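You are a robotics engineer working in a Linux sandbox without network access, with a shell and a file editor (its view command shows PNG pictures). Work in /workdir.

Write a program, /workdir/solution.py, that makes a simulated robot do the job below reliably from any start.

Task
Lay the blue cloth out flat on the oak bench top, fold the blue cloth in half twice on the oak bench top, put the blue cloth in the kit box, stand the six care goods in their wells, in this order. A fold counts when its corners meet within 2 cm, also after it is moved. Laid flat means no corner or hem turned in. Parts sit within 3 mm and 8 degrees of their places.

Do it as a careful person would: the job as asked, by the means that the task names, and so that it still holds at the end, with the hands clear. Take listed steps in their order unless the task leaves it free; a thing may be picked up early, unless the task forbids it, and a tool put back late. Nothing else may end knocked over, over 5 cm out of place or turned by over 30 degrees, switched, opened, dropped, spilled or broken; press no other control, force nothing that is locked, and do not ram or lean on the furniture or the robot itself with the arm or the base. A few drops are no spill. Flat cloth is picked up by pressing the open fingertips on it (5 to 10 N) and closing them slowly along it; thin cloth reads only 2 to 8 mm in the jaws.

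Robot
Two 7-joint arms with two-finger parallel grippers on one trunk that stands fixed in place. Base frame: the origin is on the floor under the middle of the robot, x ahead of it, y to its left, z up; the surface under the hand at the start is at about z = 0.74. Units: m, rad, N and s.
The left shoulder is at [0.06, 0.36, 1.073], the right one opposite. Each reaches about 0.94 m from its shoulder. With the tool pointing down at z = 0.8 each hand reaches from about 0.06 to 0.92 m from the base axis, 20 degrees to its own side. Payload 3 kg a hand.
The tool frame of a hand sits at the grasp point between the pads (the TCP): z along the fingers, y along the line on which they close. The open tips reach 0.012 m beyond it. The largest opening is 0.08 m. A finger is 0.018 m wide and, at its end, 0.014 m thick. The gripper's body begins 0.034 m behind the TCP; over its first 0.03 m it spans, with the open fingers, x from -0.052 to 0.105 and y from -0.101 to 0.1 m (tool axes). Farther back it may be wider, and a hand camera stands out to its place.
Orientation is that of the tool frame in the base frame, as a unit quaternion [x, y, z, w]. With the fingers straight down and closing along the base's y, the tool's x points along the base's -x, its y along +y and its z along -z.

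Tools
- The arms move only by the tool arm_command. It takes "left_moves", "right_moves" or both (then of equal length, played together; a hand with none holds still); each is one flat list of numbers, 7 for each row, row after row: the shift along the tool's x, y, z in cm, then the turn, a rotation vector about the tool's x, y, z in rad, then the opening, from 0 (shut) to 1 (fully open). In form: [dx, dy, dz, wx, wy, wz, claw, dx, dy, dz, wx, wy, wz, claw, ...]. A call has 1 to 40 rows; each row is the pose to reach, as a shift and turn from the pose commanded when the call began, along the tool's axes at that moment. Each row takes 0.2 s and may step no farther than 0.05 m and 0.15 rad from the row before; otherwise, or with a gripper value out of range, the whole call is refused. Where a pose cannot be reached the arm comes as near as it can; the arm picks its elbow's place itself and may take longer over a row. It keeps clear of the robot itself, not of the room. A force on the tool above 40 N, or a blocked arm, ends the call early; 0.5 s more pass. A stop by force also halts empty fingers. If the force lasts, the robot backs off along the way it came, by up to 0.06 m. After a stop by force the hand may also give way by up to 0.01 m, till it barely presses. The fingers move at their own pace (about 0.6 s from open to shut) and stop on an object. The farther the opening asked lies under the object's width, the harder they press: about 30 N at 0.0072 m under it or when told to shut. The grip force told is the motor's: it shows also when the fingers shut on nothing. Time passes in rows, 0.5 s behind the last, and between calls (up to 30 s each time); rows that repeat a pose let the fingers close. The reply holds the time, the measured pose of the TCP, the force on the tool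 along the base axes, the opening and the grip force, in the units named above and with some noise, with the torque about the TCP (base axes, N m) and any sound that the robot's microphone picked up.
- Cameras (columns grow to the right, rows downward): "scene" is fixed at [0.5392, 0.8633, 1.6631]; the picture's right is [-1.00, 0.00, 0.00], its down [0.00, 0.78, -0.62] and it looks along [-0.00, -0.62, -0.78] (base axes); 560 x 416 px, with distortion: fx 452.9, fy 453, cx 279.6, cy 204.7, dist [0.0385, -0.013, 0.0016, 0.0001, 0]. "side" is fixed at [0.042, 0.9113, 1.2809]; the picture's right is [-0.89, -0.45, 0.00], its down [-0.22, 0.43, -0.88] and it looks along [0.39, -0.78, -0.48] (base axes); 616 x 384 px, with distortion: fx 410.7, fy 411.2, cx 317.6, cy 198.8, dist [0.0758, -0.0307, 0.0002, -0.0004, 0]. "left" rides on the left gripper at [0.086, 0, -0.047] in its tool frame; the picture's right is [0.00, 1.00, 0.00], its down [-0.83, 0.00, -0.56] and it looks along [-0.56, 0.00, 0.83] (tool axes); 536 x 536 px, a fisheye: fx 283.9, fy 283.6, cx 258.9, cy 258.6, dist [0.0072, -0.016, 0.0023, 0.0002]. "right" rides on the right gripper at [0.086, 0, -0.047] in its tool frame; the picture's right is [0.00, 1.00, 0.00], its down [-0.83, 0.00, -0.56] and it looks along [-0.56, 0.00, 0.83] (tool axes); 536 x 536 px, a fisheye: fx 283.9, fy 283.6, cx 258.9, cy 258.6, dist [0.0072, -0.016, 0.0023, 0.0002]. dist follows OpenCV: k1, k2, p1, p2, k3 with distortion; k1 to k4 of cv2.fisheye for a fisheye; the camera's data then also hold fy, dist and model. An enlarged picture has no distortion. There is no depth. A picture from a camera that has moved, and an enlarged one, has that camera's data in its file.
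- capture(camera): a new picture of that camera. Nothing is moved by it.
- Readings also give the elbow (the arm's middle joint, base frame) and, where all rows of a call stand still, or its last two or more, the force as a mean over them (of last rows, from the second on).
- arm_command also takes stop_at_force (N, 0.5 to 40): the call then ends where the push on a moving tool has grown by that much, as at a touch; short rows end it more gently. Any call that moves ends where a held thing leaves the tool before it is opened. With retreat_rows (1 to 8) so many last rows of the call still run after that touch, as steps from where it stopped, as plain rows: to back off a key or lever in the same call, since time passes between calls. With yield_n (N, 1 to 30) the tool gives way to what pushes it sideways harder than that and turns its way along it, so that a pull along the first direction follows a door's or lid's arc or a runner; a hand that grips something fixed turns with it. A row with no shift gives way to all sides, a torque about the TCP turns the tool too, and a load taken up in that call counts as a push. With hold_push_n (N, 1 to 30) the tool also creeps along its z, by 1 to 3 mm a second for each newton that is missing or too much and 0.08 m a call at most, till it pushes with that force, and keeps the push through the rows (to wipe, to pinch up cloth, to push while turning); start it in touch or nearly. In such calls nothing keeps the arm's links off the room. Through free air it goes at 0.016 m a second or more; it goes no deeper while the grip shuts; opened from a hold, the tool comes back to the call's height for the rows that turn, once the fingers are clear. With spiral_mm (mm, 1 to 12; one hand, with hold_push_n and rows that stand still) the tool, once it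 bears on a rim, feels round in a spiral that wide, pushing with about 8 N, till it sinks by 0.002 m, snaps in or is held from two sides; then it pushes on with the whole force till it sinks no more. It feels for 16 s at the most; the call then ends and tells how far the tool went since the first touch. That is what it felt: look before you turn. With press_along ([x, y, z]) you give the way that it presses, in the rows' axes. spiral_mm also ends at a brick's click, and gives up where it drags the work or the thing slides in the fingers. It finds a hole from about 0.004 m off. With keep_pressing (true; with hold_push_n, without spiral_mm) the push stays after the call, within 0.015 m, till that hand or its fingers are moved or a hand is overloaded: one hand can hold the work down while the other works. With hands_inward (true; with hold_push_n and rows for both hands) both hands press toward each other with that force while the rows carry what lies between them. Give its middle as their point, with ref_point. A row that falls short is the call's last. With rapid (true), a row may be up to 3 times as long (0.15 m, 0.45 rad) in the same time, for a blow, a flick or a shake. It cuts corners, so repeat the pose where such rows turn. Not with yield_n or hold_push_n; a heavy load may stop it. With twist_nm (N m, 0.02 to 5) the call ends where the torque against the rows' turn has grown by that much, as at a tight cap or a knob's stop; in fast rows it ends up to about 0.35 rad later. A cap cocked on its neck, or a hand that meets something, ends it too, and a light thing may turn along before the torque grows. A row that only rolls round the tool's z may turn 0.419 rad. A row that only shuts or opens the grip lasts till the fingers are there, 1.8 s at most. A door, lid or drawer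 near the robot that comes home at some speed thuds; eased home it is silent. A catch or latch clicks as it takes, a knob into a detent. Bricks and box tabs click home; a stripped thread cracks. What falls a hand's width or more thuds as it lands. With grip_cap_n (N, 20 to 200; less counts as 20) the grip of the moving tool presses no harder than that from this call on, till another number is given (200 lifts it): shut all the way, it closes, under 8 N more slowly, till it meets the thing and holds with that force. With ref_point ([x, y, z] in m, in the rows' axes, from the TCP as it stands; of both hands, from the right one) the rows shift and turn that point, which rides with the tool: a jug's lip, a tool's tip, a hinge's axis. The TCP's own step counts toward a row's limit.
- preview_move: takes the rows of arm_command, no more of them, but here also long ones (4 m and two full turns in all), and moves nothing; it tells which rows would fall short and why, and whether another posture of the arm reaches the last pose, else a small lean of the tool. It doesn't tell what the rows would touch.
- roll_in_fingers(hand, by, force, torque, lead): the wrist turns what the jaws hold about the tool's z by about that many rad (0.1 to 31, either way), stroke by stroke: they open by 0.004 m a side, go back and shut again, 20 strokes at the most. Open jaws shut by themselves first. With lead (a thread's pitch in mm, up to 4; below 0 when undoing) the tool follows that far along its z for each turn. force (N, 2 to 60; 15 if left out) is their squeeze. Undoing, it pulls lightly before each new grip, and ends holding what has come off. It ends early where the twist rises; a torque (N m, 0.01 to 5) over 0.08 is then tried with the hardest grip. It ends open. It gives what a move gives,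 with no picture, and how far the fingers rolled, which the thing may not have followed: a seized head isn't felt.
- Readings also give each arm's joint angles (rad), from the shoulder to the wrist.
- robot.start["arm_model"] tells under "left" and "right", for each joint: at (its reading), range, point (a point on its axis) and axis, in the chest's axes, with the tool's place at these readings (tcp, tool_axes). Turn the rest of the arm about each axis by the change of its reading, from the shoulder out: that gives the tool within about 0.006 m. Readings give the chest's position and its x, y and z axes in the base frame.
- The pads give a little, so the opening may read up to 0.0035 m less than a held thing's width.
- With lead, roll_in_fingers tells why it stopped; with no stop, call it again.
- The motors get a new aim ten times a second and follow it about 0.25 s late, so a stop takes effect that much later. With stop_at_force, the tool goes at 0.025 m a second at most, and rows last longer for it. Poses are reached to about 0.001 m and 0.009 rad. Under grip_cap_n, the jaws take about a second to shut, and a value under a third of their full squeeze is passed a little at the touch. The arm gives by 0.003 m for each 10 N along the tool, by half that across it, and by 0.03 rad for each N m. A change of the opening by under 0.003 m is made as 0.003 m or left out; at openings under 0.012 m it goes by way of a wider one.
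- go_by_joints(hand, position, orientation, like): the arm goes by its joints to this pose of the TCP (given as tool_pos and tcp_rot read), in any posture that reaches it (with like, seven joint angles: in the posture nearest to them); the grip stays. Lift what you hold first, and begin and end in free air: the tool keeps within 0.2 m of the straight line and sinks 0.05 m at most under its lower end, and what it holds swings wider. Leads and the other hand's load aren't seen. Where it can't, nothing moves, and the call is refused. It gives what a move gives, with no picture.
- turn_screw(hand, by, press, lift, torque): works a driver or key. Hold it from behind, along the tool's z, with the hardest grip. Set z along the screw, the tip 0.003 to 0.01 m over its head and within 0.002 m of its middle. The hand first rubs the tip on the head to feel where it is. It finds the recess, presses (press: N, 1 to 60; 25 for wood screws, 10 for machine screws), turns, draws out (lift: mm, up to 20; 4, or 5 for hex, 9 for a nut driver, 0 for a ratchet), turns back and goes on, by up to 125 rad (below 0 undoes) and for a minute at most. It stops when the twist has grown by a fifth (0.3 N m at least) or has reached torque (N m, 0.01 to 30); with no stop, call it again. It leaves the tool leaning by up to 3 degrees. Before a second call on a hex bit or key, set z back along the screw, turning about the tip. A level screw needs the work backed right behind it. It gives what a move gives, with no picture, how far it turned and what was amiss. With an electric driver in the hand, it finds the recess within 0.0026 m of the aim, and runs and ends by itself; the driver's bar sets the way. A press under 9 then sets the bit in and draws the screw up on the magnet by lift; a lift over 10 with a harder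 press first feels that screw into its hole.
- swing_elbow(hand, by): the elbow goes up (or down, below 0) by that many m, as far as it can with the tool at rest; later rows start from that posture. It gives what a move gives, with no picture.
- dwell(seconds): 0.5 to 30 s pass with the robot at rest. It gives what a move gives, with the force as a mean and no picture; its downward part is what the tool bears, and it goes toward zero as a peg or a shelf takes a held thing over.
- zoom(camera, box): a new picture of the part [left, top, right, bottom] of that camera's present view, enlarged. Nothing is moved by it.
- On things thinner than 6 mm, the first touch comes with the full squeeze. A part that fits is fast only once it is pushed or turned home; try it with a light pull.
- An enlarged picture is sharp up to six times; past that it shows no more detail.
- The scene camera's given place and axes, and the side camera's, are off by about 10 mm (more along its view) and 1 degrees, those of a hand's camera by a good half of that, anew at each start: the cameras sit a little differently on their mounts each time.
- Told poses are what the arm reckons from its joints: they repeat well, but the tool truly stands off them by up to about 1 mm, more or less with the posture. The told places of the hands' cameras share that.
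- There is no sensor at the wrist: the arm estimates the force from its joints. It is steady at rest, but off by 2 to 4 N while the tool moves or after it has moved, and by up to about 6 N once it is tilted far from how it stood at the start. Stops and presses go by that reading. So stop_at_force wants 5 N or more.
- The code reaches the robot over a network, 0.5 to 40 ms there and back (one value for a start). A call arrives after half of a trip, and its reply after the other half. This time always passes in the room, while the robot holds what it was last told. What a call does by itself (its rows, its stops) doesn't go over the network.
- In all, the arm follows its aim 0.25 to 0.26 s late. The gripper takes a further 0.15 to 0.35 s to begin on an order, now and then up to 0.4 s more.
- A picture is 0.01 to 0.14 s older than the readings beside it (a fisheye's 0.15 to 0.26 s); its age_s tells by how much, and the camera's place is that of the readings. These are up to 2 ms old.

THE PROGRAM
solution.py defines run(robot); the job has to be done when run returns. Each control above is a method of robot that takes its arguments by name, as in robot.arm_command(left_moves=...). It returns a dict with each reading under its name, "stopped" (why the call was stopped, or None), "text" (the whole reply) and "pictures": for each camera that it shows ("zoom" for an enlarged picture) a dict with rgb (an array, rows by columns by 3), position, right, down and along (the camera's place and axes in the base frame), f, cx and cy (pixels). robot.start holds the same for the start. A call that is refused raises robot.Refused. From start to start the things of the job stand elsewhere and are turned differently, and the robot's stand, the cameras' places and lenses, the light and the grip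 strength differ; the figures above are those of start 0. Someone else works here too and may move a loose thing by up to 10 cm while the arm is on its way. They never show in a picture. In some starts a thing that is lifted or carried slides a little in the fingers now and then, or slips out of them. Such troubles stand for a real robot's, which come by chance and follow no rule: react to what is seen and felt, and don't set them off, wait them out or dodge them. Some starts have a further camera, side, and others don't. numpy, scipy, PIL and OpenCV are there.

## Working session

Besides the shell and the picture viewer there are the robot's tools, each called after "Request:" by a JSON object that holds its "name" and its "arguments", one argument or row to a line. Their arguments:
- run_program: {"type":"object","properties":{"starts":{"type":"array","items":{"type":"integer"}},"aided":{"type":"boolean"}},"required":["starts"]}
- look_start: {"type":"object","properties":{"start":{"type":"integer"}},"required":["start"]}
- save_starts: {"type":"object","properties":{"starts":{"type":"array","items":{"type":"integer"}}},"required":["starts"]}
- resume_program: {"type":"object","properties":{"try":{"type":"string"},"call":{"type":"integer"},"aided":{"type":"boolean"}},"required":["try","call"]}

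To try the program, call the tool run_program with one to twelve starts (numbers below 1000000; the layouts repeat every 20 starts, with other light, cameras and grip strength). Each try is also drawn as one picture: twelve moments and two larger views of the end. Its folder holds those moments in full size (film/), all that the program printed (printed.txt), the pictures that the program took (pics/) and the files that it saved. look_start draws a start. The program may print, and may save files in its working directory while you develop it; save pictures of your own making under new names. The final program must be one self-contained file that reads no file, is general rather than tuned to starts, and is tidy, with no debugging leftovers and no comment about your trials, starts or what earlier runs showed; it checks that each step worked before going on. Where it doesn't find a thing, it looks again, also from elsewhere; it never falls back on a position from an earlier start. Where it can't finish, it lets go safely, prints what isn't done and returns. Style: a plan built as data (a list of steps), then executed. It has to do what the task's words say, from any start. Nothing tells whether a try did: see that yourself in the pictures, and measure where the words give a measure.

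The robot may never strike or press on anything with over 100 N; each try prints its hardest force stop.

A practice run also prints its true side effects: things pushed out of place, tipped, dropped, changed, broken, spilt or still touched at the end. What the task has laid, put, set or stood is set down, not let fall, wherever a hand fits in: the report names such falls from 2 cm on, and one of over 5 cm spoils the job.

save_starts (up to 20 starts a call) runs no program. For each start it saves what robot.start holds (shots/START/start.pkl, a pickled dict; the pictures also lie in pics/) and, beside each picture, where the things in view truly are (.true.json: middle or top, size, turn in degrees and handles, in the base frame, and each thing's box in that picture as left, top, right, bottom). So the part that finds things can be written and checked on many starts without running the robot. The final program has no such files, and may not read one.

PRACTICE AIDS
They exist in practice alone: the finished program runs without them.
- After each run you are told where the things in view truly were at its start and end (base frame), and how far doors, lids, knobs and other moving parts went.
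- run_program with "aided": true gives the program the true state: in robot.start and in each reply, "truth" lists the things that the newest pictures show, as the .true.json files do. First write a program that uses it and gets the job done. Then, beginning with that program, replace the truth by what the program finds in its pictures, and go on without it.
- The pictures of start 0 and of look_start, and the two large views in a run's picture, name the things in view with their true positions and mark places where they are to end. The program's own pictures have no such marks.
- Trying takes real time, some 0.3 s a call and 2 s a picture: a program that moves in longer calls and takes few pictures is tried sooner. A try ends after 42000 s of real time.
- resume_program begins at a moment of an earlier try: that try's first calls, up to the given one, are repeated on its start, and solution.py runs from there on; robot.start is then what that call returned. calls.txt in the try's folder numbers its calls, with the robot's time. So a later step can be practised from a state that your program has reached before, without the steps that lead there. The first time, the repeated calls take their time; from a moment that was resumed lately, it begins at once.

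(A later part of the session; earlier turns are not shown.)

```bash
cd /workdir && cat src/g_cloth.py
```

```text
# ---------------------------------------------------------------- handling the cloth

TOUCH_Z = BENCH_Z + TIP + 0.006     # of the TCP, just short of pressing on the cloth
PINCH_GAP = 0.044
PINCH_FORCE = 7


class Cloth:
    """Looks at the cloth, spreads it, folds it and carries it."""

    def __init__(self, arms, room):
        self.arms, self.room = arms, room
        self.shape = None
        self.tried = []

    def outline_in(self, view, grain=0.001):
        room = self.room
        low, high = room.edges[[0, 2]] + 0.003, room.edges[[1, 3]] - 0.003
        plan = view.plan(low, high, BENCH_Z + 0.002, grain)
        blue = ((warmth(plan) < -0.02) & (plan[..., 1] > plan[..., 0])).astype(np.uint8)
        box = room.bay + turned([(-0.1, -0.1), (-0.1, 0.1), (0.21, 0.1), (0.21, -0.1)], room.box_heading())
        in_box = cv2.fillConvexPoly(np.zeros_like(blue), np.int32((box - low)[:, ::-1] / grain), 1)
        blue &= (in_box == 0) | (plan[..., 1] > 1.28 * plan[..., 0] + 3)
        found = outlines(cv2.morphologyEx(blue, cv2.MORPH_OPEN, np.ones((3, 3))), low, grain)
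        outline, area = max(found, key=lambda f: f[1], default=(None, 0.0))
        return Shape(outline) if area > 0.004 else None

    def aside(self, hand):
        """Where a hand waits while the other one works on the cloth."""
        x, y = self.room.work
        return Pose(x - 0.08, y + 0.44 * SIDE[hand], 0.98, -SIDE[hand] * np.pi / 2)

    def see(self):
        """Finds the cloth's outline from above; looks from elsewhere if it is not under the camera."""
        arms, work = self.arms, self.room.work
        around = work if self.shape else work + [0, 0.15]
        for shift in ((0, 0), (0, 0.25), (0.1, 0.1), (-0.1, 0.1)):
            hand = "left" if around[1] > work[1] + 0.05 else "right"
            above = view_pose(around - [0, 0.02 * SIDE[hand]], -SIDE[hand] * np.pi / 2, 0.38, 0.45)
            arms.travel({h: within_reach(h, above) if h == hand else self.aside(h) for h in HANDS}, rest=1)
            self.shape = self.outline_in(arms.look(hand))
            arms.look("left" if hand == "right" else "right")
            if self.shape and norm(self.shape.middle - around) < 0.13:
                return self.shape
            around = self.shape.middle if self.shape else work + shift
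        raise Trouble("the cloth is not to be seen")

    # ------------------------------------------------------------ pinching and laying

    def pinch_poses(self, hand, xy, ridge, gap, swings=(0,)):
        """Poses that pinch up a ridge of about this heading at xy, the plainest first, with their cost."""
        middle, options = middle_yaw(hand, xy), []
        for flip, swing, pitch in product((0, np.pi), swings, (0, -0.15, 0.15, -0.3, 0.3, 0.45)):
            pose = pitched(xy, TOUCH_Z, wrap(ridge + flip + swing, middle), pitch, gap)
            if in_reach(hand, pose) and self.room.clearance(pose) > 0.004 and (hand, *np.round(xy, 2)) not in self.tried:
                options.append((0.5 * abs(swing) + abs(pitch) + 0.03 * abs(pose.yaw - middle), pose))
        return sorted(options)

    def pinch_pair(self, spots, swings=(0,), turn=0.0):
        """Poses for both hands that leave room between the arms, and their cost; None if there are none."""
        options = [[(cost, pose, arm_balls(hand, pose)) for cost, pose in self.pinch_poses(hand, *spot, swings)
                    if abs(pose.yaw + turn - middle_yaw(hand, self.room.work + [0, 0.12 * SIDE[hand]])) < 2.3]
                   for hand, spot in zip(HANDS, spots)]
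        for left, right in sorted(product(*options), key=lambda pair: pair[0][0] + pair[1][0]):
            if room_between(left[2], right[2]) > 0.029:
                return left[0] + right[0], dict(left=left[1], right=right[1])
        return None

    def come_down(self, poses):
        """Brings the fingertips to just over the cloth, two hands from outside; an idle hand steps aside."""
        arms = self.arms
        middle = np.mean([xy_of(p) for p in poses.values()], axis=0)
        ways = {h: arms.route(h, self.aside(h)) for h in HANDS}
        for hand, pose in poses.items():
            outside, above = (within_reach(hand, shifted(pose, k * (xy_of(pose) - middle), 0.09)) for k in (0.25, 0))
            ways[hand] = arms.route(hand, outside._replace(z=CLEAR_Z)) + [above, pose._replace(z=pose.z + 0.012)]
        arms.go(ways)
        arms.go({h: [p] for h, p in poses.items()}, step=0.012)

    def pinch(self, poses, drifts=None):
        """Presses the open fingertips on the cloth and shuts them slowly, drifting so that no hem is strained."""
        arms = self.arms
        self.come_down(poses)
        arms.move({h: [shifted(p, drifts[h] * k if drifts else (0, 0))._replace(gap=p.gap * (1 - k))
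                       for k in np.linspace(0, 1, 9)] for h, p in poses.items()}, lead=3, rest=4, hold_push_n=PINCH_FORCE)
        arms.go({h: [shifted(arms.pose(h), (0, 0), 0.03)] for h in poses}, lead=1)
        log('pinched',{h:arms.gap(h) for h in poses})
        self.check_hold(poses)

    def check_hold(self, hands):
        if min(map(self.arms.gap, hands)) < 0.0007:
            raise Trouble("the cloth is not in the fingers")

    def press_and_slide(self, slides, gap):
        """Presses lightly on the cloth while the hands slide and the fingers open to this gap; then lifts them."""
        arms = self.arms
        poses = {h: arms.pose(h) for h in slides}
        arms.move({h: [shifted(p, slides[h] * k)._replace(gap=p.gap + (gap - p.gap) * k) for k in np.linspace(0, 1, 6)]
                   for h, p in poses.items()}, lead=3, rest=2, hold_push_n=5)
        arms.go({h: [within_reach(h, shifted(arms.pose(h), (0, 0), 0.08))] for h in slides})

    def carry(self, poses, stations):
        """Takes two hands as a pair through stations (middle, height, turn so far, width)."""
        across = xy_of(poses["left"]) - xy_of(poses["right"])
        ways = {hand: [] for hand in HANDS}
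        for (middle, z, turn, width), hand in product(stations, HANDS):
            pose = poses[hand]
            xy = middle + SIDE[hand] * width / 2 * unit(heading(across) + turn)
            ways[hand].append(within_reach(hand, Pose(*xy, z, pose.yaw + turn, *turned(pose[4:6], turn), 0.0)))
        return ways

    # ------------------------------------------------------------ spreading

    def spot_at(self, vertex):
        inset = np.clip(0.027 / np.tan(vertex.angle / 2), 0.02, 0.035)
        return vertex.xy + inset * unit(vertex.inward), vertex.inward, PINCH_GAP

    def best_pair(self, shape):
        """The poses for the two vertices that are most worth holding, or None."""
        pairs = [(pair_merit(shape, a, b), a, b) for a, b in permutations(shape.vertices, 2)
                 if norm(a.xy - b.xy) > 0.13 and abs(wrap(heading(a.xy - b.xy) - np.pi / 2)) < 1.45]
        best = (-np.inf, None)
        for merit, a, b in sorted(pairs, key=lambda pair: -pair[0]):
            if merit < best[0]:
                break
            spots = [self.spot_at(a), self.spot_at(b)]
            turn = wrap(np.pi / 2 - heading(spots[0][0] - spots[1][0]))
            found = self.pinch_pair(spots, (0, -0.4, 0.4, -0.8, 0.8), turn)
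            log('  pair',round(merit,2),a.xy,b.xy,round(a.squareness,2),round(b.squareness,2),found and round(found[0],2))
            if found and merit - 0.5 * found[0] - 0.2 * abs(turn) > best[0]:
                best = (merit - 0.5 * found[0] - 0.2 * abs(turn), found[1])
        return best[1] if best[0] > max((pair[0] for pair in pairs), default=0) - 1.5 else None

    def tow(self, shape):
        """Drags the cloth to the middle of the work square with the left hand."""
        arms, way = self.arms, self.room.work - shape.middle
        ahead = shape.points[np.argmax((shape.points - shape.middle) @ way
                                       - 3 * np.abs(cross(shape.points - shape.middle, way)))]
        share = 0.7 if shape.area > 0.4 * CLOTH_SIDE ** 2 else 0.1
        options = self.pinch_poses("left", shape.middle + share * (ahead - shape.middle), heading(way), 0.06,
                                   (0, -0.5, 0.5, -1.0, 1.0))
        if not options:
            raise Trouble("the cloth is out of reach")
        self.pinch({"left": options[0][1]})
        there = within_reach("left", shifted(arms.pose("left"), way))
        arms.go({"left": [there, there._replace(z=TOUCH_Z + 0.012)]})
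        arms.set_gap(["left"], 0.05)

    def stretch_and_lay(self, shape, poses):
        """Hangs the cloth from both hands, draws it taut and lays it down behind them."""
        arms, work = self.arms, self.room.work
        across = xy_of(poses["left"]) - xy_of(poses["right"])
        turn = wrap(np.pi / 2 - heading(across))
        forward = np.sign(cross(across, shape.middle - xy_of(poses["right"])))
        give = {h: PINCH_GAP / 2 * abs(cross(unit(p.yaw), across)) / norm(across) for h, p in poses.items()}
        self.pinch(poses, {h: -SIDE[h] * give[h] * across / norm(across) * (norm(across) > 0.2) for h in HANDS})
        left, right = (xy_of(arms.pose(h)) for h in HANDS)
        middle, width = (left + right) / 2, norm(left - right)
        end = work + [forward * (CLOTH_SIDE / 2 - 0.03), 0]
        start, top = end - [forward * 0.30, -0.02], BENCH_Z + 0.31
        arms.go(self.carry(poses, [(middle + (start - middle) * k ** 2, 0.84 + (top - 0.84) * k ** 0.5, turn * k, width)
                                   for k in np.linspace(0.1, 1, 5)]))
        arms.move(self.carry(poses, [(start, top, turn, 0.35)]), step=0.005, stop_at_force=6)
        width = norm(xy_of(arms.pose("left")) - xy_of(arms.pose("right")))
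        log('stretched',round(width,3),arms.force('left'),arms.force('right'),[arms.gap(h) for h in HANDS])
        end[1] += max(0.0, width - 0.25) * 0.7
        arms.go(self.carry(poses, [(start + (end - start) * k, TOUCH_Z + (top - TOUCH_Z) * height, turn, width)
                                   for k, height in ((0.3, 0.66), (0.6, 0.33), (0.9, 0.05), (1, 0))]), step=0.035)
        self.press_and_slide({h: np.array([forward * 0.015, SIDE[h] * give[h]]) for h in HANDS}, PINCH_GAP)

    def pull_diagonal(self, shape, inset=0.03, beyond=0.006, gap=0.026):
        """Presses on the ends of the slacker diagonal and draws them apart, which takes the pleats out."""
        i = int(np.argmin(shape.spans(2)[:2]))
        left, right = sorted((shape.corners[i].xy, shape.corners[i + 2].xy), key=lambda xy: -xy[1])
        outward = unit(heading(left - right))
        found = self.pinch_pair([(left - inset * outward, heading(outward), gap), (right + inset * outward, heading(outward), gap)],
                                (0, -0.4, 0.4, -0.8, 0.8))
        if not found:
            raise Trouble("the cloth's corners are out of reach")
        self.come_down(found[1])
        slack = max(CLOTH_SIDE * np.sqrt(2) - norm(left - right), 0.0)
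        self.press_and_slide({h: SIDE[h] * outward * (slack / 2 + beyond) for h in HANDS}, gap)

    def is_flat(self, shape):
        return (shape.shows_four_corners() and shape.spans(1).min() > CLOTH_SIDE - 0.013
                and shape.spans(2).min() > np.sqrt(2) * CLOTH_SIDE - 0.015 and shape.area > 0.93 * CLOTH_SIDE ** 2)

    # ------------------------------------------------------------ folding

    def slip_off(self, hands, way):
        """Opens the fingers a little and wipes the pinched ridge over as they leave."""
        arms = self.arms
        arms.set_gap(hands, 0.03)
        arms.go({h: [shifted(arms.pose(h), way * 0.03, 0.02), within_reach(h, shifted(arms.pose(h), way * 0.05, 0.08))]
                 for h in hands}, step=0.02)

    def fold_across(self, shape, gap=PINCH_GAP):
        """Lifts the middle line with both hands and lays the two hanging halves down together."""
        arms, work = self.arms, self.room.work
        across = max(shape.sides, key=lambda side: abs(side[1]))
        across = across * np.sign(across[1]) * (1 - 0.044 / norm(across))
        found = self.pinch_pair([(shape.centre + SIDE[h] * across / 2, heading(across), gap) for h in HANDS])
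        if not found:
            raise Trouble("the cloth's middle line is out of reach")
        poses, turn, width = found[1], wrap(np.pi / 2 - heading(across)), norm(across)
        self.pinch(poses)
        top, start, end = BENCH_Z + CLOTH_SIDE / 2 + 0.02, work + [0.10, 0], work - [0.10, 0]
        arms.go(self.carry(poses, [(shape.centre, top, 0, width), (start, top, turn, width)]), step=0.025, rest=2)
        self.check_hold(HANDS)
        arms.call("capture", camera="scene")
        arms.go(self.carry(poses, [(end + [0.02, 0], TOUCH_Z + 0.012, turn, width), (end, TOUCH_Z + 0.004, turn, width)]),
                step=0.025)
        self.slip_off(HANDS, unit(np.pi))

    def hang_and_lay(self, pose, end, way, drop):
        """Lifts what the right hand pinches until it hangs, and lays it down along `way`, ending at `end`."""
        arms = self.arms
        top = end.z + drop
        start = shifted(end, -way * (drop + 0.02), drop)
        arms.go({"right": [within_reach("right", p._replace(z=top, gap=0.0)) for p in (pose, start)]}, step=0.025, rest=2)
        self.check_hold(["right"])
        arms.call("capture", camera="scene")
        arms.look("right")
        arms.go({"right": [shifted(end, -way * 0.02, 0.008), end]}, step=0.025)
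        self.slip_off(["right"], way)

    def fold_along(self, shape, gap=0.06):
        """Lifts the strip by its middle with the right hand and lays the two hanging halves down together."""
        options = self.pinch_poses("right", shape.centre, heading(shape.sides[0]), gap)
        if not options:
            raise Trouble("the middle of the strip is out of reach")
        pose = options[0][1]
        self.pinch({"right": pose})
        way = unit(wrap(heading(shape.sides[1]), np.pi / 2, np.pi))
        self.hang_and_lay(pose, shifted(pose, way * 0.07, 0.007)._replace(gap=0.0), way, CLOTH_SIDE / 2)
        self.spine = way

    def stow(self, shape, gap=0.05):
        """Takes the pack by its spine and lays it in the box."""
        room = self.room
        side = max(shape.sides, key=lambda side: abs(side @ self.spine))
        side = side * np.sign(side @ self.spine)
        outward = unit(heading(side))
        options = self.pinch_poses("right", shape.centre + side / 2 - 0.022 * outward, heading(side), gap)
        if not options:
            raise Trouble("the pack's spine is out of reach")
        pose = options[0][1]
        self.pinch({"right": pose})
        way = unit(wrap(room.box_heading(), heading(side), np.pi / 2))
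        end = pitched(room.bay + way * (norm(side) / 2 - 0.022), TOUCH_Z + 0.012,
                      pose.yaw + wrap(heading(way) - heading(side)), 0, 0.0)
        arms, drop = self.arms, norm(side)
        start = shifted(end, -way * (drop - 0.01), drop - 0.02)
        arms.go({"right": [within_reach("right", p._replace(z=BENCH_Z + drop + 0.05, gap=0.0)) for p in (pose, start)]}, step=0.025, rest=2)
        self.check_hold(["right"])
        arms.call("capture", camera="scene")
        arms.look("right")
        arms.go({"right": [start, end]}, step=0.02)
        arms.set_gap(["right"], 0.04)
        arms.go({"right": [shifted(arms.pose("right"), (0, 0), 0.1)]})
```

```bash
cd /workdir && cat src/b_bench.py src/c_find.py src/d_shape.py
```

```text
# ---------------------------------------------------------------- the bench, and the cameras' mounts

OUTWARD = np.array([[-1.0, 0.0], [1.0, 0.0], [0.0, -1.0], [0.0, 1.0]])     # near, far, right, left edge


def rough_edges(views):
    """How far the oak top extends along each outward direction."""
    extents = []
    for view in views:
        rows, columns = np.nonzero(largest_blob(warmth(view.colour) > 0.16))
        if len(rows) > 2000:
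            places = view.places(np.c_[columns, rows], BENCH_Z)
            places = places[norm(places - view.origin[:2]) < 0.7]
            extents.append(np.percentile(places @ OUTWARD.T, 99.9, axis=0))
    if len(extents) < 4:
        raise Trouble("the bench top is not in view")
    return np.sort(extents, axis=0)[-2]


def edge_pixels(view, edges, k):
    """Pixels that lie on one edge of the bench top."""
    out, along = OUTWARD[k], OUTWARD[3 if k < 2 else 1]
    low, high = (-edges[2], edges[3]) if k < 2 else (-edges[0], edges[1])
    across = edges[k] + np.arange(-0.04, 0.04, 0.0005)
    points = np.arange(low + 0.02, high - 0.02, 0.005)[:, None, None] * along + across[:, None] * out
    strip = view.sample(view.colour, at_height(points, BENCH_Z))
    drop = -cv2.Sobel(cv2.GaussianBlur(strip[..., 0] - strip[..., 2], (0, 0), 2), -1, 1, 0)
    at = 20 + np.argmax(drop[:, 20:-20], axis=1)
    line = np.arange(len(at))
    pixels = view.pixels(at_height(points[line, at], BENCH_Z))
    near = norm(points[line, at] - view.origin[:2]) < 2.2 * (view.origin[2] - BENCH_Z)
    good = ((warmth(strip[line, at - 16]) > 0.18) & (warmth(strip[line, at + 16]) < 0.12)
            & (norm(pixels - view.centre) < 0.53 * len(view.colour)) & near
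            & (pixels.min(1) > 8) & (pixels.max(1) < len(view.colour) - 8)
            & (view.origin[:2] @ out < edges[k] - 0.02))
    return pixels[good]


def calibrate(views):
    """The error of each hand camera's mount, and the bench's edges, from views at several yaws."""
    edges = rough_edges([v for hand in HANDS for v in views[hand]])
    seen = [(view, k, edge_pixels(view, edges, k)) for hand in HANDS for view in views[hand] for k in range(4)]

    def misses(x):
        for hand, mount in zip(HANDS, x[:12].reshape(2, 6)):
            for view in views[hand]:
                view.remount(mount)
        outward = OUTWARD @ np.array([unit(x[16]), unit(x[16] + np.pi / 2)])
        off = [x[:12] / 0.01]
        for view, k, pixels in seen:
            normal = at_height(outward[k] * (view.origin[2] - BENCH_Z), x[12 + k] - view.origin[:2] @ outward[k])
            off.append(view.rays(pixels) @ normal * view.focal[0] / norm(normal))
        return np.concatenate(off)

    x = start = np.r_[np.zeros(12), edges, 0.0]
    for tolerance in (6.0, 1.5, 0.5):
        x = least_squares(misses, x, bounds=(start - 0.05, start + 0.05), loss="cauchy", f_scale=tolerance,
                          x_scale=0.01).x
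    if np.median(np.abs(misses(x))) > 1.0:
        raise Trouble("the bench's edges do not agree between the views")
    return dict(zip(HANDS, x[:12].reshape(2, 6))), x[12:16] * [-1, 1, -1, 1]


# ---------------------------------------------------------------- finding the wells and the goods

INSERT_Z = 0.7635
WELL_FLOOR_Z = 0.744
WELL_PLAY = 0.0015              # a well is this much wider than its good

# hues in degrees; band: how far up the body has those hues; crown: width of the top face
Good = namedtuple("Good", "name hues saturation band width height crown")
GOODS = [
    Good("pink polish jar", (327, 357), 0.22, 0.042, 0.038, 0.042, 0.038),
    Good("green silk reel", (100, 146), 0.30, 0.042, 0.025, 0.046, 0.025),
    Good("purple pearl vial", (265, 325), 0.25, 0.038, 0.016, 0.050, 0.016),
    Good("yellow wax stick", (42, 56), 0.62, 0.042, 0.020, 0.056, 0.020),
    Good("red dusting brush", (-8, 20), 0.55, 0.030, 0.014, 0.057, 0.011),
    Good("teal wash bottle", (153, 200), 0.30, 0.054, 0.031, 0.070, 0.020),
]


def find_wells(view, low, high, grain=0.0004):
    """The empty wells in a part of the bench, narrowest first, as rows of x, y and width."""
    plan = view.plan(low, high, INSERT_Z, grain)
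    grey = plan.mean(-1)
    size = int(0.044 / grain) | 1
    rim = cv2.blur(cv2.morphologyEx(grey, cv2.MORPH_CLOSE, np.ones((size, size))), (15, 15))
    dark = (grey < 0.76 * rim).astype(np.uint8)
    _, labels, stats, centres = cv2.connectedComponentsWithStats(dark)
    wells = []
    for (_, _, w, h, area), centre in zip(stats[1:], centres[1:]):
        width = 2 * grain * np.sqrt(area / np.pi)
        if 0.011 < width < 0.048 and 0.62 < area / max(w, h) ** 2 < 0.86:
            xy = low + grain * centre[::-1]
            xy, width, cream = fit_well(view, xy, width)
            if cream:
                wells.append([*xy, width])
    return np.array(sorted(wells, key=lambda well: well[2])).reshape(-1, 3)


def fit_well(view, xy, width):
    """Fits a circle to where a well's dark meets the cream insert."""
    spokes = unit(np.linspace(0, 2 * np.pi, 48, endpoint=False)).T
    radii = width / 2 + np.arange(-0.003, 0.004, 0.0001)
    fan = view.sample(view.colour, at_height(xy + spokes[:, None] * radii[:, None], INSERT_Z))
    rise = cv2.Sobel(cv2.blur(fan.mean(-1), (7, 1)), -1, 1, 0)
    rim = xy + spokes * radii[np.argmax(rise, axis=1), None]
    fit = least_squares(lambda c: norm(rim - c[:2]) - c[2], [*xy, width / 2], loss="cauchy", f_scale=0.0003).x
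    around = fan[:, -1]
    cream = (np.abs(warmth(around) - 0.08) < 0.08) & (around[:, 1] > 0.91 * around[:, 0]) & (around[:, 1] > 55)
    round_ = np.median(np.abs(norm(rim - fit[:2]) - fit[2])) < 0.0008
    return fit[:2], 2 * fit[2], round_ and cream.mean() > 0.75


def refine_mount(views, sightings, mount):
    """Improves a camera's mount until the six wells fall on the same places in all its views."""
    pixels = [view.pixels(at_height(wells[:, :2], INSERT_Z)) for view, wells in zip(views, sightings)]

    def places(trial):
        for view in views:
            view.remount(trial)
        return np.array([view.places(uv, INSERT_Z) for view, uv in zip(views, pixels)])

    def misses(trial):
        found = places(trial)
        height = np.mean([view.origin[2] for view in views]) - INSERT_Z
        return np.r_[(found - found.mean(0)).ravel() / (0.001 * height), (trial - mount) / 0.003]

    better = least_squares(misses, mount, loss="soft_l1", x_scale=0.003).x
    return better, places(better).mean(0)


def hue_mask(view, good):
    hue, saturation, value = np.moveaxis(cv2.cvtColor(view.colour, cv2.COLOR_RGB2HSV), -1, 0)
    low, high = good.hues
    return ((hue - low) % 360 < high - low) & (saturation > good.saturation) & (value > 30)


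def sightings_of(view, good):
    """Patches of a good's hue and about its size: the pixel at the middle of each, and how well it fits."""
    mask = cv2.morphologyEx(hue_mask(view, good).astype(np.uint8), cv2.MORPH_CLOSE, np.ones((3, 3)))
    _, _, stats, centres = cv2.connectedComponentsWithStats(mask)
    found = []
    for area, pixel in zip(stats[1:, cv2.CC_STAT_AREA], centres[1:]):
        ray = view.rays(pixel)
        if area >= 10 and ray[2] < -0.3:
            distance = (BENCH_Z + good.band / 2 - view.origin[2]) / ray[2]
            shown = good.width * good.band * norm(ray[:2]) - np.pi / 4 * ray[2] * (
                good.width ** 2 - (good.crown ** 2 if good.band < good.height else 0))
            ratio = area * (distance / view.focal[0]) ** 2 / max(shown, 1e-4)
            if 0.2 < ratio < 2.0:
                found.append((pixel, min(ratio, 1 / ratio)))
    return found


def find_good(views, good, edges):
    """Where most views see this good on the right hand's part of the bench, or None."""
    votes = np.array([[*view.places(pixel, BENCH_Z + good.band / 2), fit]
                      for view in views for pixel, fit in sightings_of(view, good)]).reshape(-1, 3)
    votes = votes[(votes[:, :2] > edges[[0, 2]]).all(1) & (votes[:, :2] < edges[[1, 3]]).all(1)]
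    votes = votes[norm(votes[:, :2] - SHOULDER["right"][:2]) < 0.9]
    if not len(votes):
        return None
    weights = votes[:, 2] * (norm(votes[:, None, :2] - votes[:, :2]) < 0.02)
    return np.average(votes[:, :2], axis=0, weights=weights[np.argmax(weights.sum(1))])


def fit_crown(view, good, xy, span=0.008, grain=0.00025):
    """The middle of a standing good's top face near xy, and how clearly its rim shows."""
    half = span + good.crown / 2 + 0.002
    plan = np.log(view.plan(xy - half, xy + half, BENCH_Z + good.height, grain) + 10)
    plan = np.dstack([plan.mean(-1), 2 * (plan - plan.mean(-1, keepdims=True))])
    slope = [cv2.GaussianBlur(cv2.Sobel(plan, -1, *d), (0, 0), 1.5) / (8000 * grain) for d in ((0, 1), (1, 0))]
    cells = int(2 * span / grain)
    score = np.zeros((cells, cells), np.float32)
    for u in unit(np.linspace(0, 2 * np.pi, 60, endpoint=False)).T:
        i, j = np.round((half - span + u * good.crown / 2) / grain).astype(int)
        score += np.sqrt(norm((u[0] * slope[0] + u[1] * slope[1])[i:i + cells, j:j + cells])) / 60
    best = np.unravel_index(np.argmax(score), score.shape)
    return xy - span + grain * np.array(best), float(score[best])


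# ---------------------------------------------------------------- the cloth's outline

CLOTH_SIDE = 0.285
STEP = 0.002                    # between the points of an outline

# inward: heading of the bisector; squareness: near 1 for a right angle with straight legs
Vertex = namedtuple("Vertex", "index xy inward angle squareness")


def cross(a, b):
    return a[..., 0] * b[..., 1] - a[..., 1] * b[..., 0]


class Shape:
    """The outline of the cloth from above, counter-clockwise."""

    def __init__(self, outline):
        ring = np.vstack([outline, outline[:1]])
        run = np.r_[0, np.cumsum(norm(np.diff(ring, axis=0)))]
        points = np.array([np.interp(np.arange(0, run[-1], STEP), run, column) for column in ring.T]).T
        area = cross(points, np.roll(points, -1, 0)).sum() / 2
        self.points, self.area = points[::int(np.sign(area))], abs(area)
        moments = cv2.moments(np.float32(self.points))
        self.middle = np.array([moments["m10"], moments["m01"]]) / moments["m00"]
        frame = cv2.boxPoints(cv2.minAreaRect(np.float32(self.points * 1000))) / 1000
        self.centre = frame.mean(0)
        self.sides = sorted((frame[1] - frame[0], frame[2] - frame[1]), key=norm)
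        self.missing = norm(frame[:, None] - self.points).min(1).max()      # of the worst corner of the frame
        self.vertices = self.find_vertices()
        self.corners = [max(self.vertices, key=lambda v: v.xy @ (corner - self.centre), default=None) for corner in frame]

    def stretch(self, first, last):
        return self.points[np.arange(first, last + 1) % len(self.points)]

    def find_vertices(self, leg=14):
        ahead, behind = (np.roll(self.points, k, 0) - self.points for k in (-leg, leg))
        angle = np.arctan2(cross(ahead, behind), (ahead * behind).sum(1)) % (2 * np.pi)
        sharpest = np.min([np.roll(angle, k) for k in range(-leg, leg + 1)], axis=0)
        vertices = []
        for i in np.flatnonzero((angle == sharpest) & (angle < 2.4)):
            legs = [self.stretch(i + 2, i + 25), self.stretch(i - 25, i - 2)[::-1]]
            opening = (heading(legs[1][-1] - legs[1][0]) - heading(legs[0][-1] - legs[0][0])) % (2 * np.pi)
            squareness = np.exp(-((opening - np.pi / 2) / 0.35) ** 2 - (max(map(bulge, legs)) / 0.005) ** 2)
            vertices.append(Vertex(i, self.points[i], heading(ahead[i]) + angle[i] / 2, angle[i], squareness))
        return vertices

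    def bulge_between(self, a, b):
        """How far the outline strays from the straight line between two vertices, on the nearer way round."""
        i, j = sorted((a.index, b.index))
        return min(bulge(self.stretch(i, j)), bulge(self.stretch(j, i + len(self.points))))

    def spans(self, apart):
        """The lengths between corners that are so many apart: 1 for the hems, 2 for the diagonals."""
        places = np.array([corner.xy for corner in self.corners])
        return norm(places - np.roll(places, -apart, 0))

    def shows_four_corners(self):
        return (self.area > 0.62 * CLOTH_SIDE ** 2 and len(self.vertices) >= 4 and self.spans(1).min() > 0.17
                and all(corner.angle < 2.0 for corner in self.corners))

    def is_oblong(self, short, long, within):
        """Whether it fills a rectangle of this size out to its corners."""
        size = norm(np.array(self.sides))
        return bool(np.abs(size - [short, long]).max() < within and self.missing < within + 0.004
                    and self.area > (size[0] - within) * (size[1] - within))


def bulge(points):
    chord = points[-1] - points[0]
    return np.abs(cross(points - points[0], chord)).max() / max(norm(chord), 1e-6)


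def pair_merit(shape, a, b):
    """How likely two vertices are the ends of one hem."""
    length = norm(a.xy - b.xy)
    hem = np.exp(-(shape.bulge_between(a, b) / 0.025) ** 2 - ((length - CLOTH_SIDE + 0.005) / 0.03) ** 2)
    pointed = sum(min(2.4 - vertex.angle, 0.8) for vertex in (a, b))
    return a.squareness + b.squareness + 2 * hem + 0.5 * pointed + 2 * (1 - abs(length / CLOTH_SIDE - 1))
```

```bash
cd /workdir && cat src/e_room.py src/f_goods.py dev/hooks.py dev/e8.py dev/e9.py
```

```text
# ---------------------------------------------------------------- what is where

BAY_FROM_WELLS = 0.145          # from the middle of the wells to the middle of the cloth's compartment
BAY_SIDE = 0.182
BOX_TOP_Z = 0.766


class Room:
    """The bench, the box, the goods and the bystanders, as last seen."""

    def __init__(self, arms):
        self.arms = arms
        self.edges = None           # near x, far x, right y, left y
        self.wells = {}             # good -> place of its well
        self.bay = None             # middle of the cloth's compartment
        self.goods = {}             # good -> place
        self.seated = set()
        self.bystanders = np.zeros((0, 4))
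        self.work = None            # middle of the square on which the cloth is worked

    def survey(self):
        """Looks over the bench with both hands, and calibrates their cameras on its edges."""
        arms = self.arms
        views = {h: [arms.look(h)] for h in HANDS}
        for x, y, yaw, height in ((0.54, 0.30, 0.0, 0.42), (0.62, 0.24, np.pi / 2, 0.29), (0.53, 0.26, np.pi, 0.39)):
            arms.travel({h: view_pose((x, y * SIDE[h]), -SIDE[h] * yaw, height) for h in HANDS}, rest=1)
            for h in HANDS:
                views[h].append(arms.look(h))
        arms.mount, self.edges = calibrate(views)
        arms.walls = (self.edges[1] + 0.005, self.edges[2] - 0.005)
        views = views["left"] + views["right"]
        low, high = self.edges[[0, 2]], self.edges[[1, 3]]
        wells = max((find_wells(view, low, high, 0.001) for view in views[4:]), key=len)
        if len(wells) < 4:
            raise Trouble("the wells are not in view")
        self.measure_box(np.median(wells[:, :2], axis=0))
        self.look_for_goods(views)
        self.bystanders = self.find_bystanders(views)
        left_of_box = self.bay[1] + BAY_SIDE / 2 + 0.055 + CLOTH_SIDE / 2
        self.work = np.array([max(self.edges[0] + 0.045, 0.385) + CLOTH_SIDE / 2, max(left_of_box, 0.08)])

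    def measure_box(self, around):
        """Looks at the wells from several sides, which also refines the right camera's mount."""
        arms, views, sightings = self.arms, [], []
        for yaw, back in ((np.pi, 0.0), (np.pi / 2, 0.0), (0.0, 0.0), (0.0, 0.07), (np.pi / 4, 0.02), (2.3, 0.04)):
            arms.travel({"left": parked("left"), "right": pitched(around - back * unit(yaw), 0.91, yaw, 0)}, rest=1)
            view = arms.look("right")
            wells = find_wells(view, around - 0.22, around + 0.22)
            if len(wells) == len(GOODS):
                around = wells[:, :2].mean(0)
                views.append(view)
                sightings.append(wells)
            if len(views) == 4:
                break
        else:
            raise Trouble("the six wells were not seen from several sides")
        arms.mount["right"], places = refine_mount(views, sightings, arms.mount["right"])
        self.wells = dict(zip(sorted(GOODS, key=lambda good: good.width), places))
        across = np.linalg.svd(places - places.mean(0))[2][1]
        bays = places.mean(0) + BAY_FROM_WELLS * np.array([across, -across])
        colours = sum(warmth(view.sample(view.colour, at_height(bays[None], BENCH_Z))[0]) for view in views)
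        self.bay = bays[np.argmin(colours)]

    def find_bystanders(self, views, grain=0.005):
        """Posts round whatever hides the oak from every view, besides the cloth, the box and the goods."""
        low, high = self.edges[[0, 2]] + 0.02, self.edges[[1, 3]] - 0.02
        plans = np.array([view.plan(low, high, BENCH_Z, grain) for view in views])
        oak = (warmth(plans) > 0.12) & (warmth(plans) < 0.42)
        blue = (warmth(plans) < -0.12) & (plans[..., 1] > plans[..., 0])
        disc = cv2.getStructuringElement(cv2.MORPH_ELLIPSE, (9, 9))
        cloth = cv2.dilate((~oak.any(0) & (blue.sum(0) > 1)).astype(np.uint8), disc)
        hidden = cv2.morphologyEx((~oak.any(0) & (cloth == 0)).astype(np.uint8), cv2.MORPH_OPEN, disc)
        known = np.array([self.bay, self.wells_middle(), *self.goods.values()])
        rims = [rim[::2] for rim, _ in outlines(hidden, low, grain) if norm(rim.mean(0) - known).min() > 0.08]
        return np.array([[*xy, 0.006, BENCH_Z + 0.10] for rim in rims for xy in rim]).reshape(-1, 4)

    def wells_middle(self):
        return np.mean(list(self.wells.values()), axis=0)

    def box_heading(self):
        return heading(self.wells_middle() - self.bay)

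    def follow_box(self, view):
        """Moves the box, as remembered, onto the empty wells in this view. Returns how far, or None."""
        seen = find_wells(view, self.wells_middle() - 0.2, self.wells_middle() + 0.2)
        empty = [good for good in GOODS if good not in self.seated]
        known = np.array([self.wells[good] for good in empty]).reshape(-1, 2)
        alike = np.abs(seen[:, 2:] - [good.width + WELL_PLAY for good in empty]) < 0.003
        options = []
        for (i, k), turn in product(np.argwhere(alike), np.arange(-0.6, 0.61, 0.02)):
            moved = turned(known - known[k], turn) + seen[i, :2]
            near = alike * np.maximum(0.005 - norm(seen[:, None, :2] - moved), 0)
            options.append((near.sum() - 0.01 * norm(moved - known).mean(), turn, np.argwhere(near > 0).tolist()))
        if not options:
            return None
        _, turn, pairs = max(options)
        now, before = (places[index, :2] for places, index in zip((seen, known), np.transpose(pairs)))

        def follow(xy):
            return turned(xy - before.mean(0), turn) + now.mean(0)

        self.bay = follow(self.bay)
        self.wells = {good: follow(xy) for good, xy in self.wells.items()}
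        self.wells.update({empty[k]: seen[i, :2] for i, k in pairs})
        self.goods.update({good: self.wells[good] for good in self.seated})
        return norm(now - before).max()

    def look_for_goods(self, views, goods=GOODS):
        """Updates the places of the goods that these views show; returns those that they don't."""
        found = {good: find_good(views, good, self.edges) for good in goods}
        self.goods.update({good: xy for good, xy in found.items() if xy is not None})
        return [good for good, xy in found.items() if xy is None]

    def overview(self, goods):
        """Looks from high up, and from elsewhere too, until all these goods have been seen."""
        near, (_, y) = self.edges[0], self.wells_middle()
        for xy, yaw in (((near + 0.22, y + 0.05), 0.0), ((near + 0.2, y + 0.25), 0.0),
                        ((near + 0.3, y - 0.05), np.pi), ((near + 0.15, y + 0.1), np.pi / 2)):
            self.arms.travel({"right": view_pose(xy, yaw, 0.37, 0.4)})
            goods = self.look_for_goods([self.arms.look("right")], goods)
            if not goods:
                break
        return goods

    def posts(self, but=None):
        """Everything that stands on the bench, as upright posts."""
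        rows = [[*xy, good.width / 2, BENCH_Z + good.height + 0.004 * (good in self.seated)]
                for good, xy in self.goods.items() if good != but]
        box = [(u, v) for u in np.arange(-0.09, 0.201, 0.01) for v in np.arange(-0.09, 0.091, 0.01)
               if u > 0.085 or max(abs(u), abs(v)) > 0.085]
        rows += [[*xy, 0.006, BOX_TOP_Z] for xy in self.bay + turned(box, self.box_heading())]
        return np.concatenate([rows, self.bystanders])

    def clearance(self, pose, but=None):
        posts = self.posts(but)
        return clearance(pose, posts[norm(posts[:, :2] - xy_of(pose)) < 0.16], self.arms.walls)


# ---------------------------------------------------------------- handling the goods

GRIP_HEIGHT = 0.041             # of the TCP above a good's foot: the hand's body then clears the tallest good
HOVER_Z = 0.86
PITCHES = (0, -0.1, -0.2, -0.32, -0.45, -0.56, 0.15, 0.3, 0.45, 0.56)


class Goods:
    """Picks the care goods up with the right hand and stands them down again."""

    def __init__(self, arms, room):
        self.arms, self.room = arms, room
        self.pitch = 0.0            # of the fingers against the good that they hold

    def best_pose(self, good, xy, foot_z, pitches):
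        """The roomiest and most upright pose round a good that stands at xy, and its room."""
        middle, gap = middle_yaw("right", xy), good.width + 0.016
        posts = self.room.posts(but=good)
        posts = posts[norm(posts[:, :2] - xy) < 0.16]
        options = []
        for yaw, pitch in product(middle + np.arange(-2.5, 2.51, 0.2), pitches):
            pose = pitched(xy, foot_z + GRIP_HEIGHT, yaw, pitch, gap)
            if all(in_reach("right", pose._replace(z=z)) for z in (pose.z, HOVER_Z, CLEAR_Z)):
                free = clearance(pose, posts, self.arms.walls)
                options.append((min(free, 0.012) - 0.012 * abs(pitch) - 0.001 * abs(yaw - middle + 0.6), pose, free))
        if not options:
            raise Trouble(f"no pose reaches the {good.name}")
        return max(options)[1:]

    def sight_pose(self, pose):
        """A hovering pose, as the given one is turned, with the camera as nearly over it as can be."""
        hover = pose._replace(z=HOVER_Z + 0.02)
        ahead = 0.13 * np.tan(max(pitch_of(pose) - 0.1, 0.0))
        offset = rotation_of(hover).apply(CAMERA_ON_TOOL)[:2] + ahead * unit(pose.yaw)
        for share in (1.0, 0.7, 0.4):
            moved = shifted(hover, -share * offset)
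            if in_reach("right", moved) and clearance(moved, self.room.bystanders, self.arms.walls) > 0.015:
                return moved
        return hover

    def sees_at(self, good, xy, within):
        found = find_good([self.arms.look("right")], good, self.room.edges)
        return found is not None and norm(found - xy) < within

    def aim_at(self, good):
        """Finds the good again from close by; returns the pose in which to grip it."""
        arms, room = self.arms, self.room
        for _ in range(3):
            pose, free = self.best_pose(good, room.goods[good], BENCH_Z, PITCHES)
            arms.travel({"right": pose._replace(z=CLEAR_Z)}, rest=1)
            view = arms.look("right")
            if room.look_for_goods([view], [good]) and room.overview([good]):
                raise Trouble(f"the {good.name} is not to be seen")
            if norm(room.goods[good] - xy_of(pose)) > 0.015:
                continue
            aslant, _ = fit_crown(view, good, room.goods[good], span=0.012)
            arms.go({"right": [self.sight_pose(pose._replace(x=aslant[0], y=aslant[1]))]}, rest=1)
            xy, score = fit_crown(arms.look("right"), good, aslant, span=0.009)
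            log('aim',good.name,'aslant',(aslant-xy)*1000,'hue',(room.goods[good]-xy)*1000,'true',(np.array(_TR[good.name]['centre'][:2])-xy)*1000 if good.name in _TR else '',np.array(pose[3:6]),'free',free,'score',score)
            room.goods[good] = xy
            if free < 0.001:
                raise Trouble(f"there is no room round the {good.name}")
            pose = pose._replace(x=xy[0], y=xy[1])
            arms.go({"right": [pose._replace(z=BENCH_Z + good.height + TIP + 0.012)]}, rest=1)
            if self.sees_at(good, xy, 0.012):
                return pose
        raise Trouble(f"the {good.name} was not where it had been seen")

    def pick(self, good):
        arms = self.arms
        pose = self.aim_at(good)
        arms.go({"right": [pose]}, step=0.012, rest=1)
        arms.set_gap(["right"], 0.0)
        self.pitch = pitch_of(pose)
        self.check_hold(good)
        arms.go({"right": [arms.pose("right")._replace(z=CLEAR_Z)]}, step=0.03)
        self.check_hold(good)

    def holds(self, good):
        return self.arms.asked_gap["right"] == 0 and -0.006 < self.arms.gap("right") - good.width < 0.004

    def check_hold(self, good):
        if not self.holds(good):
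            raise Trouble(f"the {good.name} is not in the fingers")

    def lower(self, pose, from_z):
        """Lowers what is held towards the pose until it touches; returns how high above it that was."""
        arms = self.arms
        arms.go({"right": [pose._replace(z=from_z)]}, rest=1)
        arms.go({"right": [pose._replace(z=from_z)]})
        arms.move({"right": [pose._replace(z=pose.z - 0.002)]}, step=0.0025, rest=1, stop_at_force=6)
        return arms.pose("right").z - pose.z

    def release(self, good):
        """Lets go and rises. Returns whether the good stayed behind; if not, the jaws are shut on it again."""
        arms = self.arms
        pose = arms.pose("right")._replace(gap=good.width + 0.016)
        if self.room.clearance(pose, but=good) < 0.003:
            pose = pose._replace(gap=good.width + 0.009)
        arms.set_gap(["right"], pose.gap)
        arms.go({"right": [pose._replace(z=CLEAR_Z)]}, step=0.03)
        self.room.goods[good] = xy_of(pose)
        if self.sees_at(good, xy_of(pose), 0.025):
            return True
        arms.set_gap(["right"], 0.0)
        return not self.holds(good)

    def free_spot(self, good):
        """A place on the bench, away from the cloth's square, where the good is easy to take again."""
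        room = self.room
        spots = np.array(list(product(np.arange(room.edges[0] + 0.04, room.edges[1] - 0.12, 0.01),
                                      np.arange(room.edges[2] + 0.13, room.bay[1] + 0.02, 0.01))))
        reach = norm(spots - SHOULDER["right"][:2])
        spots = spots[(reach > 0.36) & (reach < 0.74) & (norm(spots - room.bay) > 0.15)]
        posts = room.posts(but=good)
        free = (norm(spots[:, None] - posts[:, :2]) - posts[:, 2] + 0.04 * (posts[:, 3] <= BOX_TOP_Z)).min(1)
        return spots[np.argmax(np.minimum(free, 0.10) + 0.1 * np.minimum(norm(spots - room.bay), 0.22)
                               - 0.02 * norm(spots - room.wells[good]))]

    def set_aside(self, good):
        """Stands the held good on a free spot of the bench."""
        xy = self.free_spot(good)
        pose = self.best_pose(good, xy, BENCH_Z, [self.pitch])[0]._replace(gap=0.0)
        self.arms.travel({"right": pose._replace(z=CLEAR_Z)})
        self.check_hold(good)
        self.lower(pose, pose.z + 0.015)
        if not self.release(good):
            raise Trouble(f"the {good.name} did not leave the fingers")

    def aim_at_well(self, good):
        """Finds the good's well again from close by; returns the pose that seats the good, and its room."""
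        arms, room = self.arms, self.room
        for attempt in range(4):
            pose, free = self.best_pose(good, room.wells[good], WELL_FLOOR_Z, [self.pitch])
            pose = pose._replace(gap=0.0)
            arms.travel({"right": self.sight_pose(pose)._replace(z=CLEAR_Z + 0.08 * (attempt % 2))}, rest=1)
            self.check_hold(good)
            moved = room.follow_box(arms.look("right"))
            log('well',good.name,moved,np.array(pose[3:6]),'free',free)
            if moved is not None and moved < 0.01 and attempt % 2 == 0:
                return shifted(pose, room.wells[good] - xy_of(pose)), free
        raise Trouble(f"the well of the {good.name} is not to be seen")

    def seat(self, good):
        """Stands the held good in its well."""
        arms = self.arms
        pose, free = self.aim_at_well(good)
        if free < 0.002:
            raise Trouble(f"there is no room round the well of the {good.name}")
        arms.go({"right": [pose._replace(z=CLEAR_Z)]})
        arms.look("right")
        short = self.lower(pose, pose.z + INSERT_Z - WELL_FLOOR_Z + 0.014)
        if short > 0.008:
            down = rotation_of(arms.pose("right")).inv().apply([0, 0, -1])
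            arms.move({"right": [arms.pose("right")]}, rest=1, hold_push_n=10, spiral_mm=4,
                      press_along=[float(v) for v in down])
            short = arms.pose("right").z - pose.z
        log('seat',good.name,'short',short*1000,'off',(xy_of(arms.pose('right'))-xy_of(pose))*1000)
        if short > 0.012:
            raise Trouble(f"the {good.name} did not go into its well")
        if not self.release(good):
            raise Trouble(f"the {good.name} did not leave the fingers")
        self.room.seated.add(good)

# ================= development hooks
import time as _time, pickle as _pickle
_T0=_time.time(); _N=[0,0]; _ARMS=[None]; TAG=['']
def log(*a):
    with open('log.txt','a') as f, np.printoptions(precision=4,suppress=True,linewidth=200): print(*a,file=f)
def truth(name):
    for t in _ARMS[0].readings.get('truth') or []:
        if t['name']==name: return t
_TR={}
_call=Arms.call
def _logged(self,control,**kw):
    _ARMS[0]=self
    try: r=_call(self,control,**kw)
    except Trouble as e:
        log('REFUSED',control,e); raise
    _N[0]+=1
    for t in r.get('truth') or []: _TR[t['name']]=t
    if control in('capture','zoom'):
        _N[1]+=1; cam=kw['camera']; c=truth('blue cloth')
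        _pickle.dump({'pic':r['pictures'][cam if control=='capture' else 'zoom'],'cloth':c,'mount':self.mount.get(cam),'truth':r.get('truth'),'st':{k:v for k,v in self.readings.items() if k not in('pictures','text','truth')}},open(f'snap{_N[1]:03d}_{TAG[0]}_{cam}.pkl','wb'))
        log(f'#{_N[0]} snap{_N[1]} {cam} {TAG[0]}',(c.get('own_corners'),c.get('lies_open'),c.get('top_z')) if c else '')
    else:
        hs=[h for h in HANDS if h+'_moves' in kw or kw.get('hand')==h]
        n=max([len(kw.get(h+'_moves',[]))//7 for h in HANDS])
        msg=f"#{_N[0]} {control if control!='arm_command' else ''} n={n} {({k:v for k,v in kw.items() if 'moves' not in k}) or ''} real={_time.time()-_T0:.0f} clk={r.get('clock')}"
        if control=='preview_move': msg+=' '+r['text']
        else:
            for h in hs: msg+=f" {h[0].upper()}={np.round(self.pose(h)[:6],4).tolist()} F={r.get(h+'_force')} o={r.get(h+'_opening')} g={r.get(h+'_gripper_force')}"
            if r.get('stopped'): msg+=' STOP '+str(r['stopped'])[:200]
            extra=[l for l in r['text'].split('\n') if any(w in l for w in('short','reach','sound','heard','limit','left the')) and not r.get('stopped')]
            if extra: msg+='\nTEXT '+' | '.join(extra)[:400]
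        log(msg)
    return r
Arms.call=_logged
_STARTS={(0.6581,0.2306):0,(0.4804,0.0669):1,(0.483,0.0473):2,(0.5956,0.2632):3,(0.676,0.1743):4,(0.5148,0.1834):5,(0.4802,0.0689):6,(0.5914,0.1984):7,(0.4807,0.2654):8,(0.5423,0.1109):9,(0.6035,0.1539):10,(0.6719,0.0375):11,(0.5235,0.2892):12,(0.5981,0.2269):13,(0.5152,0.0684):14,(0.603,0.1384):15,(0.4085,-0.0387):16,(0.4698,0.2728):17,(0.6165,0.19):18,(0.4077,0.0501):19}
def start_id(robot):
    p=np.array(robot.start['left_tool_pos'][:2]); return min(_STARTS.items(),key=lambda kv:np.linalg.norm(p-kv[0]))[1]
def thing(robot,name):
    return [t for t in robot.start['truth'] if t['name']==name][0]
def run(robot):
    a=Arms(robot); Y='yellow wax stick'; R='right'; TAG[0]='stuck'
    a.asked_gap[R]=0.0
    def where(tag):
        a.look(R); t=_TR[Y]; p=a.pose(R); log('WHERE',tag,np.array(t['centre'])-p[:3],t['tilt'],t['yaw'],a.force(R)); return t
    def touch():
        a.go({R:[a.pose(R)._replace(z=.79)]},step=.02,rest=1); a.move({R:[a.pose(R)._replace(z=.779)]},step=.0025,rest=1,stop_at_force=6)
    def free(tag):
        a.move({R:[a.pose(R)._replace(z=.797)]},step=.01); a.move({R:[a.pose(R)._replace(z=.795)]},step=.01,rest=1); t=where(tag)
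        if t['centre'][2]<.772: log('FREED',tag); return True
        touch()
    where('begin'); touch(); a.set_gap([R],.036)
    if free('open'): return
    p=a.pose(R); c=np.array(_TR[Y]['centre'][:2])
    a.move({R:[a.pose(R)]},rest=10,hold_push_n=30)
    if free('press30'): return
    for ax,nm in((unit(p.yaw),'x'),(unit(p.yaw+np.pi/2),'y')):
        p=a.pose(R)
        a.move({R:[shifted(p,ax*.006),shifted(p,-ax*.006),p]},step=.002,lead=6,hold_push_n=25)
        if free('rub'+nm): return
    for ax,nm in((unit(p.yaw),'x'),(unit(p.yaw+np.pi/2),'y')):
        p=a.pose(R)
        ws=[shifted(p,-ax*.041*k)._replace(lean_x=ax[0]*k,lean_y=ax[1]*k) for k in(.06,.12,.06,0,-.06,-.12,-.06,0)]
        a.move({R:ws},lead=6,hold_push_n=25)
        if free('rock'+nm): return
def report(tag,s):
    c=np.array(_TR['blue cloth']['own_corners'])
    log('SHAPE',tag,'area',round(s.area/CLOTH_SIDE**2,3),'frame',np.int32(norm(np.array(s.sides))*1000),'miss',int(s.missing*1000),*((np.int32(s.spans(1)*1000),np.int32(s.spans(2)[:2]*1000)) if s.shows_four_corners() else ()),'| open',_TR['blue cloth']['lies_open'],'top',_TR['blue cloth']['top_z'],np.int32([1000*norm(c[i]-c[j]) for i,j in((0,1),(1,2),(2,3),(3,0),(0,2),(1,3))]))
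def let_go(a):
    hs=[h for h in HANDS if a.asked_gap[h]==0]
    if hs:
        if any(a.gap(h)>.0007 for h in hs): a.move({h:[within_reach(h,a.pose(h)._replace(z=min(a.pose(h).z,.80)))] for h in hs})
        a.set_gap(hs,.05)
    a.part_hands()
def clear_square(a,room):
    G=Goods(a,room); TAG[0]='aside'
    for k in range(2):
      for g in GOODS:
        try:
            if g not in room.goods: room.overview([g])
            if room.goods[g][1]>room.work[1]-.26: G.pick(g); G.set_aside(g)
        except Trouble as e:
            log('TROUBLE',e); a.move({'right':[a.pose('right')._replace(z=CLEAR_Z)]})
            if G.holds(g): return False
    return True
def sticky(robot,sid):
    a=Arms(robot); Y='yellow wax stick'; R='right'; rng=np.random.default_rng(sid); TAG[0]='st'
    def where():
        r=_call(a,'capture',camera=R); t=[t for t in r['truth'] if t['name']==Y]
        return (np.array(t[0]['centre']),t[0]['tilt']) if t else (None,None)
    c=np.array(thing(robot,Y)['centre']); others=np.array([[*t['centre'][:2],.02,.81] for t in robot.start['truth'] if 'foot_top_z' in t and t['name']!=Y and t.get('size',[1])[0]<.06])
    my=middle_yaw(R,c[:2]); yaws=[y for y in my+np.arange(-2,2,.1) if clearance(Pose(*c[:2],.774,y,0,0,.036),others,(9,-9))>.004]
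    y0=min(yaws,key=lambda y:abs(y-my+.6)); a.travel({'left':parked('left'),R:Pose(*c[:2],.84,y0,0,0,.036)}); c,_=where()
    for n in range(90):
        h=(.041,.034,.0555)[n%3]; yaw=rng.choice([y for y in yaws if abs(y-y0)<.25])
        p=Pose(*(c[:2]+rng.normal(0,.0012,2)),BENCH_Z+h,yaw,0,0,.036)
        a.go({R:[p._replace(z=a.pose(R).z),p]},step=.02); a.set_gap([R],0.0); o=a.gap(R); p=p._replace(gap=0.0)
        a.move({R:[shifted(p,(0,0),.008),shifted(p,(0,0),.003)]}); a.move({R:[shifted(p,(0,0),-.002)]},step=.0025,rest=1,stop_at_force=6)
        a.set_gap([R],.036); a.go({R:[shifted(a.pose(R),(0,0),.012)]}); c,tilt=where(); stuck=c[2]>.773
        log('CYCLE',h,o,'STUCK' if stuck else 'free',tilt,np.round(turned(c[:2]-xy_of(a.pose(R)),-yaw)*1000,1))
        if tilt>20: return
        for amp,push in((.06,12),(.12,12),(.12,20),(.18,25),(.25,25)):
            if not stuck: break
            a.move({R:[shifted(a.pose(R),(0,0),-.014)]},step=.0025,rest=1,stop_at_force=6)
            p=a.pose(R); ax=unit(p.yaw+np.pi/2)
            a.move({R:[shifted(p,-ax*h*k)._replace(lean_x=ax[0]*k,lean_y=ax[1]*k) for k in amp*np.array([.5,1,.5,0,-.5,-1,-.5,0])]},lead=4,hold_push_n=push)
            for k in range(2): a.move({R:[shifted(p,(0,0),.012)]},step=.01)
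            c,tilt=where(); stuck=c[2]>.773; log('ROCK',amp,push,stuck,tilt)
        if stuck or tilt>20: return
def run(robot):
    sid=start_id(robot)
    if sid in(6,9,10,14): return sticky(robot,sid)
    a=Arms(robot); room=Room(a)
    TAG[0]='survey'; room.survey(); log('edges',room.edges,'bay',room.bay,'work',room.work)
    if not clear_square(a,room): return
    C=Cloth(a,room); flat=False; pulls=0
    for k in range(10):
        try:
            TAG[0]=f'see{k}'; s=C.see(); report(k,s); TAG[0]=f'op{k}'
            if C.is_flat(s): flat=True; break
            if k==9: break
            if s.shows_four_corners() and pulls<3:
                pulls+=1; log('PULL'); C.pull_diagonal(s,*[(.03,.006),(.04,.04)][sid%2]); continue
            poses=C.best_pair(s); pulls=0
            if poses: log('R2',[np.array(p) for p in poses.values()]); C.stretch_and_lay(s,poses)
            else: log('TOW'); C.tow(s)
        except Trouble as e: log('TROUBLE',e); let_go(a)
    if not flat and s.area<.85*CLOTH_SIDE**2: return
    try:
        TAG[0]='f1'; C.fold_across(s); TAG[0]='see_f1'; s=C.see(); report('f1',s)
        TAG[0]='f2'; C.fold_along(s,[.06,.044][sid//2%2]); TAG[0]='see_f2'; s=C.see(); report('f2',s)
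        TAG[0]='box'; C.stow(s); TAG[0]='see_box'; a.travel({'left':parked('left'),'right':view_pose(room.bay,0,.3,.4)}); a.look('right'); report('box',s)
    except Trouble as e: log('TROUBLE',e); let_go(a)
```

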